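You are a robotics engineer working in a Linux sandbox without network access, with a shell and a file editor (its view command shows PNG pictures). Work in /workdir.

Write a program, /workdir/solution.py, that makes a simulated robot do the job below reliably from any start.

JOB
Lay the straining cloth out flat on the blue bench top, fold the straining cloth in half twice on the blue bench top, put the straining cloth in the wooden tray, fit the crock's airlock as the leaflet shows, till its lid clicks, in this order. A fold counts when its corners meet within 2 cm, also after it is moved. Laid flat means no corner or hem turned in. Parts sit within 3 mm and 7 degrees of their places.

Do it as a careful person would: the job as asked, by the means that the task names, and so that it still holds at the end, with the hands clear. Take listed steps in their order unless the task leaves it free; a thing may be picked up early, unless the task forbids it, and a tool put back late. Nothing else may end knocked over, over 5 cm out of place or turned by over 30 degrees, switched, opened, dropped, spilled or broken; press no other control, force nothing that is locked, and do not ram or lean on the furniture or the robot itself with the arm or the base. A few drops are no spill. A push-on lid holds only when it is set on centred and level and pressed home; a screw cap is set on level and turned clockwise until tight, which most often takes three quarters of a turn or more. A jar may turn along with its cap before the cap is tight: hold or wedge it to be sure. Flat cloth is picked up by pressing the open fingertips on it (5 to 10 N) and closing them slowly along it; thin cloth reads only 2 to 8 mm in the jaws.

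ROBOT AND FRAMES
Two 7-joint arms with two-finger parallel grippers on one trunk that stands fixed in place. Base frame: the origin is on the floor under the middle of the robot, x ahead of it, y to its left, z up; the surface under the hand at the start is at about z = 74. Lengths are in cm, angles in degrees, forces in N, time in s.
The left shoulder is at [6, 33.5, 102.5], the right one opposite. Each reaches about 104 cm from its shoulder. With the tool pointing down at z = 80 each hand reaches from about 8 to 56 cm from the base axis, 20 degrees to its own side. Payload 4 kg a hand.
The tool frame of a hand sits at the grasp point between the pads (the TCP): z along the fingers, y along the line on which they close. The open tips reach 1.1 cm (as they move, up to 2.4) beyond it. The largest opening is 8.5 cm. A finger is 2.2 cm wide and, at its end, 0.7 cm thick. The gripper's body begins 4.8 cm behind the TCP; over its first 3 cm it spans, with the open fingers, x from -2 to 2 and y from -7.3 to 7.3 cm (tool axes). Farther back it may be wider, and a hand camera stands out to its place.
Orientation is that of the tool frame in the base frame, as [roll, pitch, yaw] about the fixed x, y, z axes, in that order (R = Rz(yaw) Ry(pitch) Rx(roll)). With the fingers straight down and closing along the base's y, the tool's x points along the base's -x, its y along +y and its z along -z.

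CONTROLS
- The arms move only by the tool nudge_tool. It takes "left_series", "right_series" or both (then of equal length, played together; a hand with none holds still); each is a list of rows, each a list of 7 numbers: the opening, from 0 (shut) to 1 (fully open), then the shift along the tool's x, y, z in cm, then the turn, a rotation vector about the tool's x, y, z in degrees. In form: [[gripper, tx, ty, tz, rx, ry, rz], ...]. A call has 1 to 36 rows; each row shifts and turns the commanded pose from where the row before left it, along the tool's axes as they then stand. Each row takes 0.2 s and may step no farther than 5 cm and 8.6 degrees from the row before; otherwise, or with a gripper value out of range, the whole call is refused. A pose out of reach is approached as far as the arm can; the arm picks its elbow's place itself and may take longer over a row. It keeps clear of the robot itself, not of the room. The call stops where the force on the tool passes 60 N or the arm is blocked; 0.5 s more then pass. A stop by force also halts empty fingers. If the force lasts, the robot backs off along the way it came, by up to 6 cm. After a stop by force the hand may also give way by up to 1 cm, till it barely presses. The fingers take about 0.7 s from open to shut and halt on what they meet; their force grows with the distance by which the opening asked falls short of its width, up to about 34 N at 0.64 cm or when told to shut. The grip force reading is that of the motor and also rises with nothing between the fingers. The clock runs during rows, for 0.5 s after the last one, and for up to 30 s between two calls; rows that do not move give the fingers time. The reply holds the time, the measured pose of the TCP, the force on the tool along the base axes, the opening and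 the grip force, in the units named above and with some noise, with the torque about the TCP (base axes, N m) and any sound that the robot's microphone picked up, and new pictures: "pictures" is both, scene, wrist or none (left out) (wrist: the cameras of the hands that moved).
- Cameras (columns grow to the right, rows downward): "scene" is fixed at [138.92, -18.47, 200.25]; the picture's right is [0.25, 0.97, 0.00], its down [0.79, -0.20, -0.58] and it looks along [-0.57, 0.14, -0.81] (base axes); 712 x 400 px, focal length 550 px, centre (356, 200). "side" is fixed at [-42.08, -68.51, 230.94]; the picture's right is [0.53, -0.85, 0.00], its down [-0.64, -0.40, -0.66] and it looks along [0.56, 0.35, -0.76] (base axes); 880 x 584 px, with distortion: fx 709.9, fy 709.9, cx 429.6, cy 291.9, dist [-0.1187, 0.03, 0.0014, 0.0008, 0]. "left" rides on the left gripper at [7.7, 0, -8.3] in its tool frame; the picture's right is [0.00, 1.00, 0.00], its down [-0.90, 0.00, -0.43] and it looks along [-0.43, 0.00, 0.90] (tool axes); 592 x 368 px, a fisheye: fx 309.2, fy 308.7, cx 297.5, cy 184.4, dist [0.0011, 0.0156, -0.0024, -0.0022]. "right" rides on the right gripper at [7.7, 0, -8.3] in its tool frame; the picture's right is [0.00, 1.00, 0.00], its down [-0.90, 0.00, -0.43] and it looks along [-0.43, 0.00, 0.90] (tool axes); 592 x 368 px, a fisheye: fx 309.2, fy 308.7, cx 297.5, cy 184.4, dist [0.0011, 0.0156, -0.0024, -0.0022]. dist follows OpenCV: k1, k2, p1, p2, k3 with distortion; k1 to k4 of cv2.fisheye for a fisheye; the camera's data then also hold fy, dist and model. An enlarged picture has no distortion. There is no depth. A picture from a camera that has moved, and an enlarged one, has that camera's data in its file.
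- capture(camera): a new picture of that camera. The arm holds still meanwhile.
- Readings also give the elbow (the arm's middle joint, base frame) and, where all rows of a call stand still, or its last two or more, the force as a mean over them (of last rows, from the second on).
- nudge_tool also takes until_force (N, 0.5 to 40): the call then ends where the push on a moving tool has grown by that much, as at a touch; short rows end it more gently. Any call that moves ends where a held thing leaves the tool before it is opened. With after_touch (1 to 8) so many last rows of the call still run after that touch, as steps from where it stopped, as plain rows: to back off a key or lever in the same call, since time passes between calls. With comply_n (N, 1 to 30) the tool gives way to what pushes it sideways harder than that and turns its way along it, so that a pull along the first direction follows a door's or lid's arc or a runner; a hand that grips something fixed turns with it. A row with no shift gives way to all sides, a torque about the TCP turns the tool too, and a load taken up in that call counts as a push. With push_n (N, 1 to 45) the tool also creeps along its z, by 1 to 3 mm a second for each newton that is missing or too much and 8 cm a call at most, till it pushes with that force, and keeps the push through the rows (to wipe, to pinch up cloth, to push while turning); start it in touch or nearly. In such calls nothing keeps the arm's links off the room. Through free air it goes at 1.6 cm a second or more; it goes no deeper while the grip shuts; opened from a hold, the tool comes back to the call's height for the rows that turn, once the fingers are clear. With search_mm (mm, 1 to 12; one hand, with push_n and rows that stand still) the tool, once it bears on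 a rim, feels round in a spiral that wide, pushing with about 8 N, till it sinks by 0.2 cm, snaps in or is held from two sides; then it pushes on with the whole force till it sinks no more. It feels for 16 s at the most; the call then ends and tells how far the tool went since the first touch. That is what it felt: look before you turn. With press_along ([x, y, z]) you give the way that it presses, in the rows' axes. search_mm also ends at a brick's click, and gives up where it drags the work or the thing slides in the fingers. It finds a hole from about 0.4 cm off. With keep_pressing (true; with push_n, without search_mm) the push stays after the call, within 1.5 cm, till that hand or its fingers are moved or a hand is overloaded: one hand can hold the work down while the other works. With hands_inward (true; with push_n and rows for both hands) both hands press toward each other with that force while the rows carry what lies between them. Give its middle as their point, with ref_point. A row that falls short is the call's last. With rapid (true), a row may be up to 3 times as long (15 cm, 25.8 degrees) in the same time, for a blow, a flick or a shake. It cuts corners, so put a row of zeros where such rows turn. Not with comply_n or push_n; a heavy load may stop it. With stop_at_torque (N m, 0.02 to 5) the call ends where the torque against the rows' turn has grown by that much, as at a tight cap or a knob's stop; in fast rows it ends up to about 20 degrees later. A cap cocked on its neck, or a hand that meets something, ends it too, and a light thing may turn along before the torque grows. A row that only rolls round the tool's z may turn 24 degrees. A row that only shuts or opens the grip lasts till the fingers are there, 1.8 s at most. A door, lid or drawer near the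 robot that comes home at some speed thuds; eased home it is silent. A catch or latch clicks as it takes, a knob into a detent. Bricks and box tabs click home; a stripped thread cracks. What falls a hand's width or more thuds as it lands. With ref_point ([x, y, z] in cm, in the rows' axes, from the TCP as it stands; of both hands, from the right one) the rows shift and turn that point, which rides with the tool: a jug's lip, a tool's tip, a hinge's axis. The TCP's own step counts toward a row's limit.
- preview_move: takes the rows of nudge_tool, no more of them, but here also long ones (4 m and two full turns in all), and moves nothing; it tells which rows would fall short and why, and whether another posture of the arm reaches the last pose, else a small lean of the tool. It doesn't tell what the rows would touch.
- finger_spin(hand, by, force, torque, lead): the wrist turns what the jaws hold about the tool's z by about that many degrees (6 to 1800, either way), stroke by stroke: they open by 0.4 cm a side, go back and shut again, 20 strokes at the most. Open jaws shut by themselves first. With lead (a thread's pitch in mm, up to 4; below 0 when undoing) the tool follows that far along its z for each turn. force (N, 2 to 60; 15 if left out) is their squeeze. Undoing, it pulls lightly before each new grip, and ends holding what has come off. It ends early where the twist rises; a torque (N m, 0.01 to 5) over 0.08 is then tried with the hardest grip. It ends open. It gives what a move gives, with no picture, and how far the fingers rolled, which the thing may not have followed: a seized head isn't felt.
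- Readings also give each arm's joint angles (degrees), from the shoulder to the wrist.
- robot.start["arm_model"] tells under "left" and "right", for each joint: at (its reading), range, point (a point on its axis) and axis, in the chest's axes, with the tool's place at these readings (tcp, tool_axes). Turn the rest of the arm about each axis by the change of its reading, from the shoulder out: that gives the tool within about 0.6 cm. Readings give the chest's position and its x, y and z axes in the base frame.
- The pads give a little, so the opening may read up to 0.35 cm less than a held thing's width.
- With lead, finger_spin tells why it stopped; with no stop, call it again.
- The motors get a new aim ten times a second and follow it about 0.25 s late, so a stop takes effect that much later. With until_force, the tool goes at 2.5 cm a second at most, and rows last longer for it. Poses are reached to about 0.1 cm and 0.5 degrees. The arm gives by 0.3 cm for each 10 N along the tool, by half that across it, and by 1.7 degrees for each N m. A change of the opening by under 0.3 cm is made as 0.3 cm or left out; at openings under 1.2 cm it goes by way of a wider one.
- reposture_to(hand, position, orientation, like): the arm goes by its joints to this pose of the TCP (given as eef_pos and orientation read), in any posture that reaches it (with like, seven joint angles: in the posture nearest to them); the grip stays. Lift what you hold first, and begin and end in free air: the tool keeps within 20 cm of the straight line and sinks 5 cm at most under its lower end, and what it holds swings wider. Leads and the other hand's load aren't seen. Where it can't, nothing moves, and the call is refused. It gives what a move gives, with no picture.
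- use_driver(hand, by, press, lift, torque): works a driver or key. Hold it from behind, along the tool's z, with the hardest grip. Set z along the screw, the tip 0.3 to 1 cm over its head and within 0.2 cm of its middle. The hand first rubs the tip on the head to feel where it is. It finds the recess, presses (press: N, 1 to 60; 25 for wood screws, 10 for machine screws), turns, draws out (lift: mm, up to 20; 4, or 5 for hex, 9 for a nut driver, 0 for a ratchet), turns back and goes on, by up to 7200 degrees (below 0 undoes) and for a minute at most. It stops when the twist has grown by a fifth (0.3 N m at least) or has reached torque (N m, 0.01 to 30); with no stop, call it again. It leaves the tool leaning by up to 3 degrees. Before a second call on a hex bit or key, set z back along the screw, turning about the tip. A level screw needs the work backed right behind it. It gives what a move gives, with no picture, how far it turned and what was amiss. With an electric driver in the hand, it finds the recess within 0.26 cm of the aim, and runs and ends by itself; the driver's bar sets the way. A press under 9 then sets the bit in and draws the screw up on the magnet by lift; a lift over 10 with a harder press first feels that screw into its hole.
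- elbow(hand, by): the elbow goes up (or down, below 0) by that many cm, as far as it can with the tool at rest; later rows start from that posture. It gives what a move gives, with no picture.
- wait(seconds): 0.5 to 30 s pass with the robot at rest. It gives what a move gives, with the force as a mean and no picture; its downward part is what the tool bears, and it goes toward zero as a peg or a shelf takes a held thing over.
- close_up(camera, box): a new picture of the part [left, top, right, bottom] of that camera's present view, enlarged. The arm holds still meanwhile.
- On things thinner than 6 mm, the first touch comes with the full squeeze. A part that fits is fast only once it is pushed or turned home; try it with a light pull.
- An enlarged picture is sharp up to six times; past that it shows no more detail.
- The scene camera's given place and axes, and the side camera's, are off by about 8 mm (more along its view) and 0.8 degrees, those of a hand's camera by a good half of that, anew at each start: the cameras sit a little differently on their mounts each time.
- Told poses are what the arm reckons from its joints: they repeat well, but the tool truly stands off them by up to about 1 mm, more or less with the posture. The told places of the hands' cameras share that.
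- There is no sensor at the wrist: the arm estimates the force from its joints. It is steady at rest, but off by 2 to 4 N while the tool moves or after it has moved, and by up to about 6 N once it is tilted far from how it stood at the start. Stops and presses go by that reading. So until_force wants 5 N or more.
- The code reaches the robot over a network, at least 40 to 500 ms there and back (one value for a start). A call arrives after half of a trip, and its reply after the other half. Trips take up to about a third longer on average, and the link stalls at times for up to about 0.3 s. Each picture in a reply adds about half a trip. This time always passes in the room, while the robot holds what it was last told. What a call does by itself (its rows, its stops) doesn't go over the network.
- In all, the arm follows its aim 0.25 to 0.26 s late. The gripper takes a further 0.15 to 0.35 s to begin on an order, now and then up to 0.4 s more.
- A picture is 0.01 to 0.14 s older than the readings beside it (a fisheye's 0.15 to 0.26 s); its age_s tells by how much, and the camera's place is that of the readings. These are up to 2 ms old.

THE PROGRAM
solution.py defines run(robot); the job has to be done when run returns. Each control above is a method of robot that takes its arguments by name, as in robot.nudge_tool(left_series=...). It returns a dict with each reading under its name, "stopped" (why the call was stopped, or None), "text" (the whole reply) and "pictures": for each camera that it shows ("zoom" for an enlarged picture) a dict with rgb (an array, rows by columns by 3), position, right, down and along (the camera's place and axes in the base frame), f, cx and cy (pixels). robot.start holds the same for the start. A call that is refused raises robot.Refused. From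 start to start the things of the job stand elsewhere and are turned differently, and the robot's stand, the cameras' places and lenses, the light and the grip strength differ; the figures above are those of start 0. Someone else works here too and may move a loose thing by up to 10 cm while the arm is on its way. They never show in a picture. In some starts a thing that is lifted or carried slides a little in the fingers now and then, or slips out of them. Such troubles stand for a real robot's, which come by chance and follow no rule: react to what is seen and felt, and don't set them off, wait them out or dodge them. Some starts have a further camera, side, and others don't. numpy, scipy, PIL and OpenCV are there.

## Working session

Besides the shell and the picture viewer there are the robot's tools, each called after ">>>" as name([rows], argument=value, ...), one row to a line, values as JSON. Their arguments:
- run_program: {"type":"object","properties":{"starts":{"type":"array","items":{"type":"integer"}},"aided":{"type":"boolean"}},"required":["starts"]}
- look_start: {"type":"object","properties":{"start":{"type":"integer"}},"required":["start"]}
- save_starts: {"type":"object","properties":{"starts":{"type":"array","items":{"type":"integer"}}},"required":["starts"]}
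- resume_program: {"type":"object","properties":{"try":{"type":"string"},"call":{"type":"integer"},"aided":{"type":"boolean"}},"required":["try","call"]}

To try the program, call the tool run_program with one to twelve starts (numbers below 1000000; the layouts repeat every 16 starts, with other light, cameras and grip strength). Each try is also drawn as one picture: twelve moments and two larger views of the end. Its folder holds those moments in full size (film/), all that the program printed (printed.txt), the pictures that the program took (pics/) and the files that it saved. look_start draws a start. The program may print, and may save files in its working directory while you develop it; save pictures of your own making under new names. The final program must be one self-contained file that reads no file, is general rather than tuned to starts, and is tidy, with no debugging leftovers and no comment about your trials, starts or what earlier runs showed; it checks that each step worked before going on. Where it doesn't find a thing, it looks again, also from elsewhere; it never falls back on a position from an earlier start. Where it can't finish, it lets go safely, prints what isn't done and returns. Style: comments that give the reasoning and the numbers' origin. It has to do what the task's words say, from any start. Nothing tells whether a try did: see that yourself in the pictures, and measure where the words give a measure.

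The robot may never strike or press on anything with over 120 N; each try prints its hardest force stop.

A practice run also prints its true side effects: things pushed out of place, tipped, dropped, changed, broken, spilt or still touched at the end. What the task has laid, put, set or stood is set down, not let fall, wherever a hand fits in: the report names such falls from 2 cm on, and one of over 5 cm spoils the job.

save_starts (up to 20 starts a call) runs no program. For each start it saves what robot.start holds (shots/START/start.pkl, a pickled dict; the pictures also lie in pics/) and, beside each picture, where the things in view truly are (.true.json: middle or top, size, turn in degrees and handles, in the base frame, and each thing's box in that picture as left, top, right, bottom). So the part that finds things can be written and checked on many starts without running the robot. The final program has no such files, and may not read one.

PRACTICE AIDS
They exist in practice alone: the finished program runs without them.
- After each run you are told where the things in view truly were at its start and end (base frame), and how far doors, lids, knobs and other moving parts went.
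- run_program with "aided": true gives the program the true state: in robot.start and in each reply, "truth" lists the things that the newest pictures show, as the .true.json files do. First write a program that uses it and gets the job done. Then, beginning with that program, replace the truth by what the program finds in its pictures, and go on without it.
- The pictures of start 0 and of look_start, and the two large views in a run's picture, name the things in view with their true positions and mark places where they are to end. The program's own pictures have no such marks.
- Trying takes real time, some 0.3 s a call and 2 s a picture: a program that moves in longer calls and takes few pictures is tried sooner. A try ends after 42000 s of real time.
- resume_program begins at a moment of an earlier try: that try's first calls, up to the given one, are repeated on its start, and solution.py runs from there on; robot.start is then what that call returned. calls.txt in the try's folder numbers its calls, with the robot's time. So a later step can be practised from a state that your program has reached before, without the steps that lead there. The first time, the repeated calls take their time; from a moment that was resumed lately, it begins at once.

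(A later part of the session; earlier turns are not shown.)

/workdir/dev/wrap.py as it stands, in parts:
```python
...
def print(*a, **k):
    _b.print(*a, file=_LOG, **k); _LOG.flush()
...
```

View /workdir/runs/025_start14/film.png

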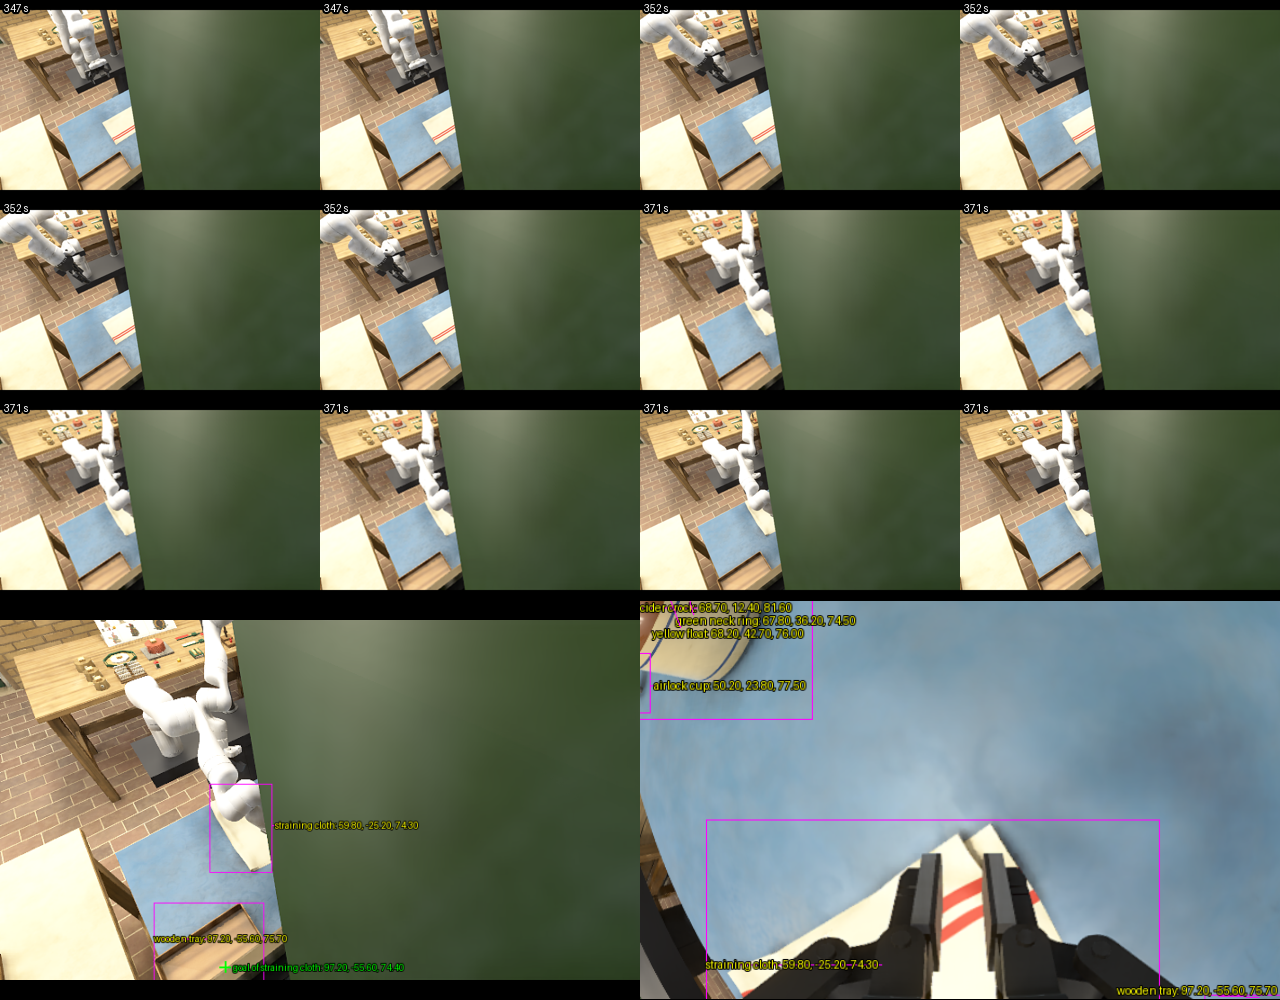

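```bash
cd /workdir; cat > t41.py <<'E'
# arch: held corner (x+z-74) relative to far corner at FAR / down; landing; drag of far corner
import re,sys,ast,numpy as np
def tr(l):
    m=re.search(r'TRUE (\[\[.*?\]\])',l); return np.array(ast.literal_eval(m.group(1))) if m else None
run=sys.argv[1]
for s in sys.argv[2:]:
    L=open('runs/%s_start%s/log.txt'%(run,s)).read().split('\n'); st={}
    for l in L:
        if l.startswith('PEEK pulled'): st={'pulled':tr(l)}
        if not st: continue
        if l.startswith('WRIST arch4'): st['a4']=tr(l)
        if l.startswith('FAR left'): st['far']=tr(l)
        if l.startswith('PEEK down'): st['down']=tr(l)
        if l.startswith('PEEK free'):
            F=tr(l); P=st['pulled']; o=np.argsort(P[:,0]); held,far=o[:2],o[2:]; held=held[np.argsort(-P[held,1])]; far=far[np.argsort(-P[far,1])]
            two=abs(P[held[0],1]-P[held[1],1])<5; out=''
            for h,f in zip(held,far):
                x0=P[f,0]; out+=' | a4 %4.1f far (%4.1f,%4.1f)=%4.1f down (%4.1f,%3.1f) land %4.1f  bottom %4.1f %4.1f %4.1f'%(st['a4'][h,0]+st['a4'][h,2]-74-x0,st['far'][h,0]-x0,st['far'][h,2]-74,st['far'][h,0]+st['far'][h,2]-74-x0,st['down'][h,0]-x0,st['down'][h,2]-74,F[h,0]-x0,st['far'][f,0]-x0,st['down'][f,0]-x0,F[f,0]-x0)
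            print('%3s fold%d'%(s,1+two),out); st={}
E
python3 t41.py 022 2 7 12 9 14 5 4 51 1 6 15 8 | sort -k2,2 -s
```

```text
  2 fold1  | a4  2.9 far (-7.4,10.6)= 3.2 down (-2.3,3.7) land -0.5  bottom -0.5 -0.6 -0.6 | a4  3.7 far (-7.5,11.5)= 4.0 down (-1.0,4.8) land  0.7  bottom  0.5  0.6  0.7
  7 fold1  | a4  2.4 far (-8.2,10.9)= 2.7 down (-1.2,4.1) land  0.4  bottom  0.0  0.1  0.1 | a4  2.9 far (-7.7,10.9)= 3.2 down (-1.7,4.2) land  0.0  bottom  0.0  0.0  0.0
 12 fold1  | a4  2.5 far (-7.9,10.7)= 2.8 down (-2.3,4.0) land -0.7  bottom -0.1 -0.1 -0.1 | a4  4.3 far (-6.9,11.3)= 4.4 down (-1.0,4.5) land  0.8  bottom  0.1  0.3  0.3
  9 fold1  | a4  3.1 far (-7.2,10.5)= 3.3 down (-1.3,3.6) land -0.3  bottom  0.0  0.0  0.0 | a4  3.3 far (-7.6,11.2)= 3.6 down (-1.5,4.4) land  0.0  bottom  0.0  0.0  0.0
 14 fold1  | a4  2.8 far (-8.2,11.1)= 2.9 down (-2.0,4.4) land  0.4  bottom  0.0  0.1  0.1 | a4  2.0 far (-8.8,11.0)= 2.2 down (-2.1,4.2) land -0.3  bottom  0.0  0.0  0.0
  5 fold1  | a4  2.1 far (-7.4, 9.6)= 2.2 down (-1.6,4.0) land -0.3  bottom  0.0  0.0  0.0 | a4  2.0 far (-7.8,10.0)= 2.2 down (-1.6,4.4) land -0.5  bottom  0.2  0.3  0.3
  4 fold1  | a4  2.7 far (-8.2,11.2)= 3.0 down (-1.0,4.6) land  0.2  bottom  0.0  0.4  0.4 | a4  2.6 far (-8.0,10.8)= 2.8 down (-1.1,4.1) land  0.5  bottom  0.0  0.2  0.2
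 51 fold1  | a4  2.8 far (-7.9,11.0)= 3.1 down (-1.2,4.3) land  0.3  bottom  0.1  0.5  0.5 | a4  1.4 far (-8.8,10.6)= 1.8 down (-1.8,4.0) land  0.0  bottom  0.0  0.0  0.1
  1 fold1  | a4  3.2 far (-7.5,11.0)= 3.5 down (-0.8,4.1) land  0.4  bottom  0.0  0.0  0.0 | a4  3.2 far (-7.5,11.0)= 3.5 down (-0.8,4.2) land  0.0  bottom  0.0  0.1  0.0
  6 fold1  | a4  3.0 far (-7.3,10.4)= 3.1 down (-0.6,3.5) land  0.3  bottom  0.0  0.0  0.0 | a4  3.2 far (-7.7,11.2)= 3.5 down (-1.1,4.3) land  0.2  bottom  0.0  0.3  0.3
 15 fold1  | a4  4.0 far (-7.3,11.7)= 4.4 down (-1.1,4.9) land  1.3  bottom -0.1  0.2  0.2 | a4  3.3 far (-7.8,11.3)= 3.5 down (-1.2,4.4) land  2.5  bottom  0.0  0.7  0.8
 15 fold1  | a4  3.2 far (-7.8,11.3)= 3.5 down (-1.8,4.6) land  2.2  bottom  0.0  1.5  1.4 | a4  3.9 far (-7.3,11.5)= 4.2 down (-0.9,4.7) land  1.2  bottom  0.0  0.4  0.5
  8 fold1  | a4  2.3 far (-7.7,10.4)= 2.7 down (-1.5,3.7) land -0.1  bottom -0.3 -0.2 -0.2 | a4  3.0 far (-8.2,11.3)= 3.1 down (-1.7,4.5) land  0.1  bottom  0.2  0.2  0.3
  2 fold2  | a4  3.1 far (-6.5,10.0)= 3.5 down (-0.8,4.8) land  0.0  bottom  0.0  0.1  0.1 | a4  2.1 far (-7.2, 9.6)= 2.4 down (-1.7,4.5) land -0.6  bottom  0.0  0.0  0.0
  7 fold2  | a4  3.0 far (-6.9,10.1)= 3.2 down (-0.6,5.0) land  0.7  bottom  0.0  0.1  0.1 | a4  3.4 far (-6.6,10.3)= 3.7 down (-0.1,5.1) land  0.7  bottom  0.1  0.1  0.1
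 12 fold2  | a4  3.2 far (-6.4, 9.9)= 3.5 down (-1.1,4.8) land  0.1  bottom  0.0  0.1  0.1 | a4  2.2 far (-7.0, 9.4)= 2.4 down (-1.7,4.2) land -0.3  bottom  0.0  0.1  0.1
  9 fold2  | a4  3.0 far (-6.7,10.0)= 3.3 down (-1.2,4.8) land -0.6  bottom  0.0  0.0  0.0 | a4  2.1 far (-7.4, 9.7)= 2.3 down (-2.0,4.6) land -0.6  bottom  0.0  0.0  0.0
 14 fold2  | a4  1.8 far (-7.6, 9.7)= 2.1 down (-1.6,4.7) land  0.1  bottom  0.0  0.6  0.6 | a4  2.1 far (-7.0, 9.1)= 2.1 down (-0.8,4.0) land  1.3  bottom  0.0  0.6  0.7
  5 fold2  | a4  3.7 far (-7.2,11.4)= 4.2 down (-0.4,5.2) land  0.7  bottom  0.0  0.0  0.0 | a4  2.9 far (-7.8,11.0)= 3.2 down (-1.1,4.9) land  0.2  bottom  0.0  0.0  0.1
  4 fold2  | a4  3.1 far (-6.8,10.2)= 3.4 down (-0.6,5.1) land  0.4  bottom  0.1  0.1  0.1 | a4  2.7 far (-7.3,10.5)= 3.2 down (-1.0,5.3) land -0.6  bottom  0.0  0.0  0.0
 51 fold2  | a4  2.7 far (-7.0,10.2)= 3.2 down (-1.2,5.0) land -0.7  bottom  0.0  0.0  0.0 | a4  2.0 far (-7.5, 9.9)= 2.4 down (-1.8,4.8) land -0.8  bottom  0.0  0.0  0.0
  1 fold2  | a4  2.6 far (-6.8, 9.6)= 2.8 down (-1.6,4.5) land -0.5  bottom -0.2 -0.2 -0.2 | a4  3.4 far (-6.1, 9.9)= 3.8 down (-0.8,4.5) land -0.2  bottom -0.2 -0.2 -0.2
  6 fold2  | a4  2.7 far (-7.0, 9.9)= 2.9 down (-1.3,4.8) land  0.2  bottom -0.3 -0.3 -0.3 | a4  3.3 far (-6.3,10.0)= 3.7 down (-0.5,4.7) land  0.4  bottom -0.3 -0.3 -0.3
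  8 fold2  | a4  2.6 far (-7.1,10.2)= 3.1 down (-0.8,4.9) land  0.5  bottom  0.0  0.0  0.1 | a4  2.6 far (-6.9, 9.8)= 2.9 down (-0.6,4.5) land  0.9  bottom  0.0  0.0  0.1
```

```bash
cd /workdir; wc -l src/*.py; cat mk.sh; cat src/h_cloth.py
```

```text
   233 src/a_geom.py
   160 src/b_arms.py
   197 src/c_see.py
   144 src/d_find.py
    44 src/e_circle.py
   145 src/f_cloth_see.py
   149 src/g_site.py
   590 src/h_cloth.py
   369 src/i_airlock.py
    46 src/j_run.py
  2077 total
#!/bin/bash
# mk.sh dev [extra.py] | final
cd /workdir
if [ "$1" = final ]; then cat src/*.py | grep -v '#DEV$' > solution.py; else cat src/*.py dev/wrap.py $2 > solution.py; fi
python3 -m py_compile solution.py && wc -l solution.py; awk 'length>120{print FILENAME": "FNR}' src/*.py
# -------------------------------------------------------------------------------------- handling the cloth

# A pinch from above crumples what it takes, so it serves only to open the heap. For the rest the cloth is slid
# over the bench's edge and taken by its faces, the fingers pointing along that edge.
PINCH = 5.0                             # opening that gathers enough cloth to hold
BEFORE_EDGE = FINGER_HALF + 0.3         # from the bench's edge to the middle of the fingers
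LOW_DIP = 22                            # of the fingers, beside the bench
HIGH_DIPS = 50, 58, 66                  # with the hand's body over it; the steeper, the more the corners curl
TOE = 7                                 # keeps the hand's body clear of the bench's edge
LAYER = 0.2                             # the cloth's thickness
MISS = 2.0                              # from the task
AJAR = 1.5                              # opening for pressing: shut fingertips would nip the top layer
PULL = 2.5                              # takes out the ridge that shutting on an edge throws up
ROLLED = -162                           # the held edge turned over, as far as the last joint allows

Pinch = namedtuple('Pinch', 'cost xy azimuth way inward')

# A grip by the faces: how far the cloth overhangs, how far the fingertips reach in from its side, how much each
# hand then gives in (shutting draws the cloth taut), the opening, how high over the bench the fingers meet, and
# how high they let go. That is where the slack just lets the edge sag onto what is below: any lower, it buckles
# and creases at the fingertips, and the corners stay curled. Last, how far ahead of the fingertips and how far
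# outside them the corner comes to lie: what was in the fingers, and what the sagging edge gives back.
Grip = namedtuple('Grip', 'overhang bite slack opening height release ahead outside')
SINGLE = Grip(2.0, 2.5, 0.4, 6.5, 0.2, 1.4, 1.1, 2.9)   # most of a finger's width; more than that droops and creases
DOUBLE = Grip(2.5, 2.5, 0.5, 6.5, 0.3, 1.9, 1.2, 4.1)   # for a layer that lies back a little
PACKET = Grip(2.7, 3.2, 0.5, 7.5, 0.5, 3.0, 2.7, 5.0)   # deeper still, and wider, for the bend
BEND = 1.7                              # height of a fold's round bend


def face_approach(hand, xy, opening):
    """From above to beside the cloth. Tipping over far from the body leads the wrist round its limits."""
    x, y = xy
    s = SIDE[hand]
    return [dipped(hand, lambda dip: tip_at(tip, sideways(hand, dip, 0, toe), opening), dip) for tip, dip, toe in (
        ((58, y + 14 * s, 99), 48, 0), ((55, y + 4 * s, 96), 27, 0), ((max(46, x + 6), y + 4 * s, 93), LOW_DIP, 0),
        ((max(38, x + 2), y + 3.5 * s, TOP + 14), LOW_DIP, -2), ((x - 1.3, y + 3 * s, TOP + 8), LOW_DIP, -4),
        ((x - 1.3, y + 3 * s, TOP + 3), LOW_DIP, 2), ((x - 1, y + 3 * s, TOP - 0.4), LOW_DIP, TOE))]


def face_closing(hand, xy, grip):
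    """In over the corner and shut. The hand gives way meanwhile, so the lower fingertip rises straight up."""
    R, dip = sideways(hand, LOW_DIP, 0, TOE), math.radians(LOW_DIP)
    gaps = [grip.opening * k for k in (1, 0.8, 0.62, 0.45, 0.28, 0.14, 0)]

    def place(gap):
        inward = gap / 2 * math.sin(dip) + (TIP - tip_length(gap)) * math.cos(dip)
        return np.r_[xy + inward * unit(R[:2, 2]), TOP + grip.height - 0.09 * gap]

    # The fingers follow an order about a row later than the arm.
    return ([tip_at(place(gaps[0]), R, gaps[0], 4)]
            + [tip_at(place(was), R, gap) for was, gap in zip(gaps, gaps[1:] + [0])] + [Way(rows=2)])


def face_hold(hand, xy, height, dip, roll, toe=0):
    tip = np.r_[xy, TOP + height]
    return dipped(hand, lambda dip: above(xy, height, within_reach(hand, tip, sideways(hand, dip, roll, toe), AHEAD)),
                  dip)


def face_release(hand, way, gap=2.0):
    """Open, and draw the lower finger out from under the cloth."""
    return [Way(way.p + aside * SIDE[hand] * LEFT + up * UP, way.R, gap, rows)
            for aside, up, rows in ((0, 0, 5), (2.8, 0.7, 4), (3.4, 4, 1))]


def fold_ways(hand, start, end, last, dip):
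    """Up a little inside the half circle, so the cloth is never taut, and the hand rolls over with the edge.

    Down at 45 degrees: limp cloth hangs straight, and on any steeper way it would be laid down with a pleat.
    """
    arch = [(-0.9, 0.24), (-0.7, 0.56), (-0.35, 0.82), (0, 0.93), (0.35, 0.74), (0.66, 0.44), (0.87, 0.2), (1, 0)]
    return [face_hold(hand, start + (end - start) * (1 + along) / 2, max(last, height * distance(start, end) / 2),
                      np.interp(k, [0.4, 0.9], [LOW_DIP, dip]), max(ROLLED, -198 * k), TOE * (0.5 - 1.5 * k))
            for k, (along, height) in zip(np.arange(1, 9) / 8, arch)]


def pressing(hand, xy, height, R):
    return touching(xy, height, within_reach(hand, np.r_[xy, TOP + height], R), AJAR)


def draw_places(depth, last):
    """Drawing the cloth up over the bench's edge strokes it out. x from that edge and height of the grips, in two
    stages: hanging free and lowered in front of the bench, then drawn in until the tail lies 1 cm inside the edge.
    """
    return [(-3.2, 39), (-3.2, 14)], [(3, 4.5), (20, 4), (depth - 0.2, 4), (depth + 0.8, 2.5), (depth + 0.8, last)]


def pinch_choices(hand, cloth, target, closing, posts, turn=0.0):
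    """Ways to pinch as near to target as both fingers land on cloth, if possible along closing; best first.

    turn is how far the cloth will be turned afterward.
    """
    spots, choices = target + grid(7, 0.35), []
    for azimuth in range(-90, 91, 15):
        wide, along = heading(azimuth), heading(azimuth + 90)
        feet = np.array([s * (PINCH / 2 + 0.6) * along + k * wide for s in (1, 0, -1) for k in (-0.7, 0.7)])
        off = distance(spots, target) + 20 * (1 - cloth.plan.at(cloth.mask, spots[:, None] + feet).min(1))
        xy = spots[off.argmin()]
        for lean in (-15, 0, 15, 25, 35, 45):
            way = touching(xy, 0, downward(azimuth, lean), PINCH)
            cost = (off.min() + 2.5 * abs(wide @ closing) + 0.02 * abs(lean - 10) + 0.004 * abs(azimuth + turn)
                    + 3 * strain(hand, way) + 2 * max(0, 1.5 - clearance(way, posts)))
            choices.append(Pinch(cost, xy, azimuth, way, along * np.sign(along @ (cloth.centre - xy))))
    return sorted(choices, key=lambda choice: choice.cost)[:30]


def pinch_pair(cloth, targets, posts):
    """Cost and pinches of the best way to take hold at two targets, each a place and a direction of closing."""
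    turn = wrap(90 - angle_of(targets[0][0] - targets[1][0]))
    lefts, rights = (pinch_choices(hand, cloth, *target, posts, turn) for hand, target in zip(HANDS, targets))
    best, right_arms = (np.inf, None), [arm_balls('right', right.way) for right in rights]
    for left in lefts:
        left_arm = arm_balls('left', left.way)
        for right, right_arm in zip(rights, right_arms):
            if left.cost + right.cost < best[0]:
                room = arms_apart(left_arm, right_arm)
                cost = left.cost + right.cost + 2 * max(0, 4 - room)
                if room > 1.5 and cost < best[0]:
                    best = (cost, {'left': left, 'right': right})
    return best


class ClothWork:
    """Laying flat, folding and putting away, all done in one lane of the bench."""

    def __init__(self, site):
        self.site, self.arms, self.edge = site, site.arms, site.bench.edge
        self.lane = self.dip = None
        self.choose_lane(LENGTH, WIDTH)

    def choose_lane(self, depth, width):
        """y of the lane: as far left, for the left arm's reach, as leaves that hand room by the small things."""
        middle, posts = (self.site.bench.left + self.site.bench.right) / 2, posts_of(self.site.things)
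        # The right half of the bench is free, and 6 cm more; that has to hold the cloth, or the tray once it is
        # folded. Farther right, the other hand would meet the tray at the far end of a cloth that lies lengthwise.
        lanes = middle - np.arange(13 if width > 25 else 7, 21 if depth == LENGTH else 24)
        reach = depth if depth > 25 else 1.5 * depth + 10                   # the packet goes on into the tray

        def room(lane, dip):
            start = np.array([self.edge - BEFORE_EDGE, lane + width / 2 - SINGLE.bite + 1])
            draw = [face_hold('left', start + (reach + 2.2 - x, 0), SINGLE.release, dip, ROLLED, -TOE)
                    for x in (0, 3.5, 7, 12, 18, 24)]
            ways = face_approach('left', start, SINGLE.opening) + draw
            if depth > 25:
                ways += fold_ways('left', start - (PULL, 0), start + (depth - 1.2 - PULL, 0), SINGLE.release, dip)
            ways += [way for held in (draw[0], draw[1], ways[-1]) for way in face_release('left', held)]
            return min(1.3, min(clearance(way, posts) for way in ways))

        _, self.lane, self.dip = max((room(lane, dip) - 0.07 * dip, lane, dip) for lane in lanes for dip in HIGH_DIPS)

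    def both(self, ways, hands=HANDS):
        return {hand: ways(hand) for hand in hands}

    def down(self, hands):
        return unit(np.mean([-self.arms.R[hand][2] for hand in hands], 0)).tolist()

    def holders(self):
        return [hand for hand in HANDS if self.arms.opening[hand] == 0 and self.arms.gap(hand) > 0.05]

    def check_hold(self):
        if len(self.holders()) < 2:
            raise Trouble('a hand does not hold the cloth')

    def width(self):
        return distance(self.arms.tip('left'), self.arms.tip('right'))

    # ---- sliding

    def slide(self, spots, pivot, target, turn):
        """Press the cloth at two spots, and move it so that pivot goes to target."""
        arms = self.arms

        def pose(hand, k, height, dip, outward=0.0):
            spot = spots[hand] + outward * SIDE[hand] * unit(spots['left'] - spots['right'])
            xy = pivot + (target - pivot) * k + spun(spot - pivot, turn * k)
            return pressing(hand, xy, height, turned(UP, turn * (k - 0.5)) @ sideways(hand, dip))

        dip = max((80, 70, 60),
                  key=lambda dip: min(4, arms_apart(*(arm_balls(hand, pose(hand, 1, 0, dip)) for hand in HANDS))))
        arms.go(self.both(lambda hand: [arms.raised(hand, 95)] + [pose(hand, 0, z, dip) for z in (20, 3)]))
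        arms.play(self.both(lambda hand: [pose(hand, 0, 0.7, dip)]), 1.1)
        # Both hands can only press along their fingers. Sinking 1.2 cm that way would push up a ridge between them.
        outward, steps = 1.2 / math.tan(math.radians(dip)), np.linspace(0, 1, int(abs(turn) / 5) + 2)
        ways = self.both(lambda hand: [pose(hand, k, 0.7, dip, outward)._replace(rows=1 if k else 8) for k in steps])
        # The force reading is off by up to 4 N, and with less than 3 N the fingers slip on the cloth.
        stopped = arms.play(self.both(lambda hand: ways[hand] + [Way()]), 1.5, push_n=8, press_along=self.down(HANDS))
        apart = unit(arms.p['left'] - arms.p['right'])
        arms.play(self.both(lambda hand: [arms.shifted(hand, 1.5 * UP),
                                          arms.shifted(hand, 6 * UP + 2 * SIDE[hand] * apart)]))
        self.site.cloth_y += target[1] - pivot[1]
        peek('slid')  #DEV
        if stopped:
            raise Trouble('sliding the cloth was stopped')

    def quarter_turn(self, outline, see):
        """Turn the folded cloth to the left.

        Each hand presses near the side that goes ahead, so nothing buckles. On the small packet the hands would
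        cross that way, but it is stiff enough to be pressed by its other diagonal.
        """
        middle, (depth, width) = outline.corners.mean(0), outline.size
        self.choose_lane(width, depth)
        spot = spun((5 - depth / 2, width / 2 - 5) if width > 25 else (5, 5), outline.angle)
        self.slide(self.both(lambda hand: middle + SIDE[hand] * spot), middle,
                   np.array([self.edge + 3 + width / 2, self.lane]), 90 - outline.angle)
        return see(outline.size[::-1])

    def slide_near_side(self, outline, x):
        """Bring the near side to x, square and into the lane, each hand leading with the side that goes ahead."""
        left, right = outline.corners[:2]
        near, angle = (left + right) / 2, angle_of(left - right) - 90 if outline.size[1] > 23 else outline.angle
        spots = {}
        for hand, corner, gap in zip(HANDS, outline.corners, outline.gaps[::-1]):
            along = 6.5 if corner[0] > x - 0.9 else max(6.5, outline.size[0] - gap - 6.5)
            spots[hand] = corner + spun((along, -4.5 * SIDE[hand]), angle)
        self.slide(spots, near, np.array([x, np.clip(near[1], self.lane - 2, self.lane)]), -angle)

    def see(self, size):
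        """The outline of the cloth, which has to be a rectangle of this size."""
        cloth = self.site.see_cloth()
        outline = cloth.outline([size])
        note(cloth, outline)  #DEV
        if outline.spill > 3 or outline.gaps[2:].max() > 3:
            raise Trouble('the cloth has lost its shape')
        return outline

    def see_front(self, size):
        cloth = self.site.see_cloth()
        note(cloth, cloth.front(size[0]))  #DEV
        return cloth.front(size[0])

    def at_edge(self, outline, overhang, see):
        """Slide the cloth so that it overhangs. Returns the outline there.

        What overhangs droops out of sight, so the amount has to come from the slide, which is good to 3 mm, and
        that has to begin with the near side wholly on the bench.
        """
        self.choose_lane(*outline.size)
        for _ in range(6):
            x = outline.corners[:2, 0]
            on_bench = x.min() > self.edge + 0.3
            self.slide_near_side(outline, self.edge - overhang if on_bench else x.mean() + 4.5)
            outline = see(outline.size)
            over = self.edge - outline.corners[:2, 0]
            if on_bench and over.min() > -0.1 and over.max() < overhang + 1.3:
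                return outline
        raise Trouble("the cloth would not slide to the bench's edge")

    def turn_back(self, outline, k):
        """A pinch can leave a corner creased over. One hand holds the cloth down and the other strokes it back."""
        arms, corner = self.arms, outline.corners[k]
        hand, other = HANDS if k in (0, 3) else HANDS[::-1]
        inward = unit(outline.corners[k - 1] - corner) + unit(outline.corners[k - 3] - corner)

        def pose(hand, inside, height):
< truncated lines 273-343 >
...[:, 2]
            return [Way(rows=4)] + [
                arms.shifted(hand, inward * (PINCH - gap) / 2 - fingers * (tip_length(gap) - tip_length(PINCH)), gap)
                for gap in np.linspace(PINCH, 0, 9)[1:]] + [Way(rows=2)]

        empty = list(pinches)
        arms.go(self.both(lambda hand: [arms.raised(hand, 98), high(hand), pose(hand, 10)], empty))
        for attempt in range(3):
            arms.play(self.both(lambda hand: [pose(hand, 2.5, attempt)], empty), 3)
            arms.play(self.both(lambda hand: [pose(hand, 0.45, attempt)], empty), 1.1)
            arms.play(self.both(stroke, empty), push_n=7 + attempt, press_along=self.down(empty))
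            arms.play(self.both(lambda hand: [arms.shifted(hand, 0.25 * UP)], empty))
            arms.squeeze(empty)
            empty = [hand for hand in empty if arms.gap(hand) < 0.18]       # two layers read 0.24 or more
            if not empty:
                return
            arms.play(self.both(lambda hand: [Way(gap=3), arms.shifted(hand, 2 * UP, PINCH)], empty))
        self.let_go(pinches)
        raise Trouble('the pinch took no cloth')

    def let_go(self, hands):
        """Open outward, so that the inner finger doesn't push the cloth, and rise."""
        arms = self.arms
        arms.play(self.both(lambda hand: [arms.shifted(hand, 1.7 * SIDE[hand] * LEFT + z * UP, 3.4, rows)
                                          for z, rows in ((0, 3), (0, 1), (2, 2), (6, 1))], hands))

    def carried(self, hand, x, height, width, azimuth=0.0):
        xy = np.array([self.edge + x, self.lane + SIDE[hand] * width / 2])
        R = sideways(hand, 80, -SIDE[hand] * azimuth)
        return above(xy, height, within_reach(hand, np.r_[xy, TOP + height], R))

    def lay_down(self):
        """Lift whatever is held clear, and lay it down along the lane. This also gives a heap a new shape.

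        With the tray in the lane, one hand lays it down sideways, between the tray and the bench's edge.
        """
        arms, before_tray = self.arms, self.site.tray.centre[1] > self.lane - 15
        hands = self.holders()[:1 if before_tray else 2]
        idle = [hand for hand in HANDS if hand not in hands]
        if idle:
            arms.play(self.both(lambda hand: [Way(gap=3.4), arms.shifted(hand, 4 * SIDE[hand] * LEFT + 3 * UP)], idle))
            arms.rest(idle)
        if hands:
            width = min(self.width(), 24) if len(hands) == 2 else 8
            x = min(14, np.mean([arms.tip(hand)[0] for hand in hands]) - self.edge)
            down = ([(10, 46, -16), (10, 24, -12), (10, 3, 24)] if before_tray
                    else [(14, 46, width), (22, 20, width), (32, 3, width)])
            for stage in ([(x, 46, width)], down):
                arms.play(self.both(lambda hand: [self.carried(hand, *place) for place in stage], hands), 3)
            self.let_go(hands)
            self.site.cloth_y = self.lane
            arms.rest()

    # ---- laying flat

    def pinch_pass(self, pinches):
        """Pinch with both hands, stretch the cloth between them and draw it over the edge."""
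        arms = self.arms
        self.choose_lane(LENGTH, WIDTH)
        self.pinch(pinches)
        left, right = (pinches[hand].xy for hand in HANDS)
        width, x = np.clip(self.width(), 10, 24), (left[0] + right[0]) / 2 - self.edge
        turn = wrap(90 - angle_of(left - right))

        def pose(hand, x, height):
            untwisted = pinches[hand].azimuth + turn        # more than a quarter turn from there rolls the side in
            return self.carried(hand, x, height, width, np.clip(0, untwisted - 90, untwisted + 90))

        arms.go(self.both(lambda hand: [arms.shifted(hand, 5 * UP), pose(hand, x / 2 + 5, 24), pose(hand, 10, 39)]),
                4, 0.8)
        self.check_hold()
        apart = LEFT * (33 - width) / 2
        arms.play(self.both(lambda hand: [arms.shifted(hand, SIDE[hand] * apart)]), 0.5, until_force=6)
        width = self.width() - 0.8
        arms.squeeze(HANDS)
        self.check_hold()
        peek('taut')  #DEV
        for stage, step in zip(draw_places(LENGTH, 0.4), (3.5, 2.5)):
            arms.go(self.both(lambda hand: [pose(hand, *place) for place in stage]), step, 1)
            self.check_hold()
        self.let_go(HANDS)
        self.site.cloth_y = self.lane

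    def draw_by_faces(self, tips, lane, hang, draw):
        """Lift what is held by its faces, hang it in front of the bench and draw it in, as draw_places tells."""
        arms, half = self.arms, (tips['left'][1] - tips['right'][1]) / 2

        def pose(hand, x, height, dip, roll):
            y = np.interp(height, [22, 39], [lane, max(lane, -20)])         # high up, the right wrist needs that
            return face_hold(hand, np.array([self.edge + x, y + half * SIDE[hand]]), height, dip, roll, -TOE)

        lift = [(0, 7, LOW_DIP, -20), (1, 14, 24, -45), (2, 22, 26, -70), (-1, 31, 28, -90)]
        arms.go_warily(self.both(lambda hand: [pose(hand, *place) for place in lift if place[1] <= hang[0][1]]), 2.5)
        self.check_hold()
        arms.go_warily(self.both(lambda hand: [pose(hand, *place, 30, -90) for place in hang]), 3.5)
        self.check_hold()
        peek('hung')  #DEV
        arms.go(self.both(lambda hand: [pose(hand, *place, self.dip, ROLLED) for place in draw]), 2.5, 1)
        self.check_hold()

    def face_pass(self, front):
        """Take the near corners by their faces and draw the cloth over the edge."""
        tips = self.take_corners(front, SINGLE._replace(slack=0.2), self.see_front)[1]
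        self.draw_by_faces(tips, self.lane, *draw_places(front.size[0], SINGLE.release))
        self.let_go_of_faces()

    def reshuffle(self, cloth):
        """Lift the cloth by the point that sticks out most, which is likely to be a corner."""
        target = cloth.rim[distance(cloth.rim, cloth.centre).argmax()]
        best = self.both(lambda hand: pinch_choices(hand, cloth, target, unit(target - cloth.centre),
                                                    self.site.posts())[0])
        hand = min(HANDS, key=lambda hand: best[hand].cost)
        self.arms.rest()
        self.pinch({hand: best[hand]})
        self.arms.play({hand: [self.arms.shifted(hand, 5 * UP)]})
        self.lay_down()

    def best_side(self, cloth, outline, tried):
        """The side that is most nearly all there, and pinches at its ends. The far one was held last: least likely."""
        posts, options = self.site.posts(), []
        if outline is None:                             # too crumpled to show its shape, but stripes mark the hems
            ends = cloth.hem_ends()
            if ends:
                options.append((*pinch_pair(cloth, [(end, across(run)) for end, run in ends], posts), 'hem'))
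        else:
            for side, ends in {'near': [0, 1], 'right': [1, 2], 'left': [3, 0], 'far': [3, 2]}.items():
                cost, pinches = pinch_pair(cloth, [(outline.tips[k], unit(outline.corners[k] - cloth.centre))
                                                   for k in ends], posts)
                missing = distance(*outline.corners[ends]) - distance(*outline.tips[ends])
                cost = missing + 0.2 * outline.gaps[ends].sum() + cost / 3 + 3 * tried.count(side) + 4 * (side == 'far')
                options.append((cost, pinches, side))
        print('SIDES', [(side, round(float(cost), 1)) for cost, _, side in options])  #DEV
        _, pinches, side = min(options, key=lambda option: option[0], default=(0, None, None))
        return side, pinches

    def lay_flat(self):
        """Returns the outline once all four corners show and every side has its length.

        A pass straightens the side that hangs down, but not one beside it that is turned in. Pinches keep turning
        sides in, so the faces are taken whenever the near side is straight, even if that holds such a flap fast:
        the next pass, by another side, then lets it hang.
        """
        best, moves, since = 0, [], 0                   # since counts the moves when the cloth last got more open
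        for _ in range(20):
            cloth = self.site.see_cloth()
            outline = cloth.outline(WHOLE) if cloth.open >= 0.45 else None
            note(cloth, outline)  #DEV
            if cloth.open > best + 0.03:
                best, since = cloth.open, len(moves)
            # Clean corners read within 0.5 cm of the rectangle's, turned ones 1.2 or more. Between lie those
            # that keep a curl, and these have to do once stroking hasn't taken it out.
            allowed = min(1.1, 0.8 + 0.1 * moves.count('stroke'))
            spread = outline and outline.spill < 2 and max(np.tile(outline.size[::-1], 2) - sides_of(outline)) < 1.3
            if spread and outline.gaps.max() <= allowed:
                return outline
            front = cloth.front(outline.size[0]) if cloth.open > 0.55 else None
            print('FRONT', front and (front.angle, front.size, front.gaps), moves)  #DEV
            repeats = 3 if front and front.size[1] > outline.size[1] - 2 else 1
            try:
                if len(moves) - since > 6 or not outline and moves[-3:] == ['hem'] * 3:
                    best = 0
                    moves.append('lift')
                    self.reshuffle(cloth)
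                elif spread and outline.gaps.max() < 2.2 and moves[-1:] == ['faces']:
                    moves.append('stroke')
                    for k in np.flatnonzero(outline.gaps > allowed):
                        self.turn_back(outline, k)
                elif (front and front.gaps[:2].max() < 1.7 and front.size[1] > 23
                      and moves[-repeats:] != ['faces'] * repeats):
                    moves.append('faces')
                    self.face_pass(front)
                else:
                    side, pinches = self.best_side(cloth, outline, moves[since:])
                    moves.append(side)
                    if pinches:
                        self.pinch_pass(pinches)
                    else:
                        self.reshuffle(cloth)
            except Trouble as trouble:
                print('Laying the cloth flat:', trouble)
                self.lay_down()
        raise Trouble('the cloth would not lie flat')

    # ---- folding and putting away

    def fold(self, outline, grip):
        """Fold the near side onto the far one. Returns the new outline."""
        arms, second = self.arms, grip is DOUBLE
        outline, tips = self.take_corners(outline, grip, self.see)
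        tips = self.both(lambda hand: tips[hand] - (PULL, 0))
        far, forward = dict(zip(HANDS, outline.corners[:1:-1] - (PULL, 0))), heading(outline.angle)

        def ways(hand):
            corner, ahead, outside, last = far[hand], grip.ahead, grip.outside * SIDE[hand], grip.release
            if second and hand == 'right':              # the corners meet on the left; here a bend lands on a bend
                corner, ahead, outside = far['left'], ahead + 1, grip.outside + distance(*tips.values())
                last = BEND + 1
            return fold_ways(hand, tips[hand], corner - ahead * forward - outside * across(forward), last, self.dip)

        arms.go(self.both(lambda hand: [face_hold(hand, tips[hand], 0.6, LOW_DIP, 0, TOE / 2)]), 0.7, 1)
        peek('pulled')  #DEV
        arms.go_warily(self.both(lambda hand: ways(hand)[:4]), 2.5)
        self.check_hold()
        arms.go(self.both(lambda hand: ways(hand)[4:5]), 2, 0.7); wrists('arch4')  #DEV
        arms.go(self.both(lambda hand: ways(hand)[4:6]), 2, 0.7)
        # The far corners have moved with the pull. From here each hand's camera sees its own.
        counting = ['left'] if second else HANDS
        for hand in counting:
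            far[hand] = corner_near(self.site.eyes.whole(hand), far[hand], -forward, -SIDE[hand] * across(forward))
            print('FAR', hand, far[hand], 'was', outline.corners[3 - HANDS.index(hand)], _cloth())  #DEV
        arms.go(self.both(lambda hand: ways(hand)[6:]), 1.5, 0.4)
        self.check_hold()
        self.let_go_of_faces(bend=second)
        folded = self.see(outline.size * (0.5, 1))
        # Corners that miss each other by d make the whole wider by d, or deeper by half of it; the bend takes 1 cm.
        # One that goes too far also shows as such.
        misses = sides_of(folded) * (1, 2, 1, 2) + (0, 1, 0, 1) - np.tile(outline.size[::-1], 2)
        if second:
            misses = [sides_of(folded)[2] - sides_of(outline)[2], misses[3]]
        beyond = [distance(corner, far[hand]) for hand, corner in zip(counting, folded.corners[:1:-1])]
        print('MISSES', np.array(misses), np.array(beyond))  #DEV
        if max(*misses, *beyond) > 0.85 * MISS:         # each of these shows only one part of the miss
            raise Trouble('the corners of the fold do not meet')
        return folded

    def fold_twice(self, outline):
        return self.fold(self.quarter_turn(self.fold(outline, SINGLE), self.see), DOUBLE)

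    def put_in_tray(self, packet):
        """Turn the packet so that the left hand can hold its four corners together, and draw it in over the wall."""
        site, size = self.site, packet.size[::-1]
        behind = self.edge - PACKET.overhang + size[0] + 2.5 + TRAY_SIDE / 2
        tips = self.take_corners(self.quarter_turn(packet, self.see_front), PACKET, self.see_front,
                                 lambda: site.move_tray((behind, self.lane), 0))[1]
        (x, y), wall = site.tray.centre - (self.edge, 0), TRAY_TOP - TOP
        end = x + size[0] / 2 - PACKET.ahead
        self.draw_by_faces(tips, y - 0.5, [(-3.2, 22), (-3.2, 13)],
                           [(3, wall + 2), (x - 7, wall + 2), (end - 3, PACKET.release), (end, PACKET.release)])
        self.let_go_of_faces(bend=True)
        corner = self.check_in_tray(size).corners[3]
        self.pat(corner - 1.6)
        self.pat(corner - 3.3); force_restart(self)  #DEV

    def pat(self, xy):
        """The upper corners keep the slope that they had in the fingers. Pressing lays them down."""
        arms, R = self.arms, sideways('left', 80)
        arms.rest(['right'])
        arms.go({'left': [pressing('left', xy, height, R) for height in (20, 5)]})
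        arms.play({'left': [pressing('left', xy, 1.5, R)]}, 1.1)
        arms.play({'left': [Way(rows=10)]}, push_n=8, press_along=self.down(['left']))
        peek('pinned')  #DEV
        arms.play({'left': [arms.shifted('left', 1.5 * UP), arms.shifted('left', 10 * UP)]})
        peek('patted')  #DEV

    def check_in_tray(self, size):
        cloth = self.site.see_cloth_in_tray()
        outline = cloth and cloth.outline([size])
        note(cloth, outline)  #DEV
        if not outline or outline.spill > 2.5 or outline.gaps.max() > 2.5:
            if cloth:
                self.reshuffle(cloth)                   # this puts it back on the bench
            raise Trouble('the cloth does not lie folded in the tray')
        return outline
```

```bash
cd /workdir; sed -n 236,320p src/h_cloth.py; cat src/j_run.py
```

```text
        that has to begin with the near side wholly on the bench.
        """
        self.choose_lane(*outline.size)
        for _ in range(6):
            x = outline.corners[:2, 0]
            on_bench = x.min() > self.edge + 0.3
            self.slide_near_side(outline, self.edge - overhang if on_bench else x.mean() + 4.5)
            outline = see(outline.size)
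            over = self.edge - outline.corners[:2, 0]
            if on_bench and over.min() > -0.1 and over.max() < overhang + 1.3:
                return outline
        raise Trouble("the cloth would not slide to the bench's edge")

    def turn_back(self, outline, k):
        """A pinch can leave a corner creased over. One hand holds the cloth down and the other strokes it back."""
        arms, corner = self.arms, outline.corners[k]
        hand, other = HANDS if k in (0, 3) else HANDS[::-1]
        inward = unit(outline.corners[k - 1] - corner) + unit(outline.corners[k - 3] - corner)

        def pose(hand, inside, height):
            return pressing(hand, corner + inside * inward, height, sideways(hand, 70))

        arms.go({each: [arms.raised(each, 95), pose(each, inside, 20), pose(each, inside, 3)]
                 for each, inside in ((hand, 3.3), (other, 15))})
        arms.play({other: [pose(other, 15, 0.7)]}, 1.1)
        arms.play({other: [Way(rows=8)]}, push_n=7, press_along=self.down([other]), keep_pressing=True)
        peek('pinned')  #DEV
        arms.play({hand: [pose(hand, 3.3, LAYER + 0.15), pose(hand, -0.5, LAYER), pose(hand, -1, 3)]}, 0.7)
        arms.play(self.both(lambda each: [arms.shifted(each, 1.5 * UP), arms.shifted(each, 7 * UP)]))

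    # ---- taking hold and letting go

    def take_corners(self, outline, grip, see, meanwhile=None):
        """Take the near corners by their faces. Returns the outline at that time and where the fingertips belong."""
        arms = self.arms
        for _ in range(3):
            outline = self.at_edge(outline, grip.overhang, see)
            if meanwhile:
                meanwhile()
            tips = {hand: np.array([self.edge - BEFORE_EDGE, corner[1] - grip.bite * SIDE[hand]])
                    for hand, corner in zip(HANDS, outline.corners)}
            approach = self.both(lambda hand: face_approach(hand, tips[hand], grip.opening))
            arms.go(self.both(lambda hand: [arms.raised(hand, 98), approach[hand][0]]), 4.8, 1.5)
            arms.lift_elbow('right', 25)
            arms.lift_elbow('left', 8)
            arms.go_warily(self.both(lambda hand: approach[hand][1:5]), 4.5)
            arms.go(self.both(lambda hand: approach[hand][5:]), 4.5, 0.35)
            wrists('beside')  #DEV
            stopped = arms.play(self.both(lambda hand: face_closing(hand, tips[hand], grip)), 1.5)
            if not stopped:
                arms.squeeze(HANDS)
            wrists('faced'); peek('faced')  #DEV
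            if not stopped and len(self.holders()) == 2:
                return outline, self.both(lambda hand: tips[hand] - (0, grip.slack * SIDE[hand]))
            print('The fingers missed a corner.')
            arms.play(self.both(lambda hand: [Way(gap=grip.opening)] + approach[hand][::-1]), 3)
            outline = see(outline.size)
        raise Trouble('the corners could not be taken')

    def let_go_of_faces(self, bend=False):
        """Where the right hand holds a bend, that springs open and clings: it goes first, while the left holds on."""
        arms = self.arms
        held = self.both(lambda hand: Way(arms.p[hand], arms.R[hand]))
        peek('down')  #DEV
        if bend:
            arms.play({'right': face_release('right', held['right'], 2 * BEND)})
            peek('half')  #DEV
        arms.play(self.both(lambda hand: face_release(hand, held[hand]), ['left'] if bend else HANDS))
        peek('free')  #DEV
        self.site.cloth_y = (arms.tip('left')[1] + arms.tip('right')[1]) / 2

        def clear(hand):
            tip = arms.tip(hand) + 10 * UP + 2 * SIDE[hand] * LEFT
            return [eased(hand, tip_at(tip, within_reach(hand, tip, held[hand].R)))]

        arms.play(self.both(clear))
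        arms.rest()

    def pinch(self, pinches):
        """Press with 7 N and shut slowly, the inner finger staying put, so that only the rim is drawn in."""
        arms = self.arms

        def pose(hand, height, attempt=0):
            return touching(pinches[hand].xy + 0.7 * attempt * pinches[hand].inward, height, pinches[hand].way.R, PINCH)

# -------------------------------------------------------------------------------------------------- the job

def put_cloth_away(site, to_do):
    """The tray stands where the cloth has to be spread, so it waits in the back corner and is then put back."""
    home, work = site.tray, ClothWork(site)
    corner = (site.bench.edge + 55, site.bench.right + 12.8)
    print('lane', work.lane, 'bench', site.bench, site.tray, site.things)  #DEV
    try:
        for _ in range(3):
            try:
                site.move_tray(corner, 0, site.heap.rim)
                to_do.update(CLOTH_STEPS)
                flat = work.lay_flat()
                to_do.discard(CLOTH_STEPS[0])
                packet = work.fold_twice(flat)
                to_do.discard(CLOTH_STEPS[1])
                work.put_in_tray(packet)
                to_do.discard(CLOTH_STEPS[2])
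                return
            except Trouble as trouble:
                print('Starting over with the cloth:', trouble)
                work.lay_down()
        raise Trouble('three goes at the cloth failed')
    finally:
        site.move_tray(home.centre, home.angle)


CLOTH_STEPS = ['lay the cloth flat', 'fold it twice', 'put it in the tray']
AIRLOCK_STEPS = {name: 'fit the ' + name for name in PARTS}


def run(robot):
    site, steps = Site(robot), CLOTH_STEPS + list(AIRLOCK_STEPS.values())
    to_do = set(steps)
    try:
        site.survey()
        put_cloth_away(site, to_do)
        site.arms.rest()
        airlock = Airlock(site)
        for name, step in AIRLOCK_STEPS.items():
            airlock.fit(name)
            to_do.discard(step)
        print('Done.')
    except (Trouble, robot.Refused) as trouble:
        print('Stopped: %s. Not done: %s.' % (trouble, ', '.join(step for step in steps if step in to_do)))
    site.arms.play({hand: [site.arms.raised(hand, 104), Arms.REST[hand]] for hand in HANDS})
```

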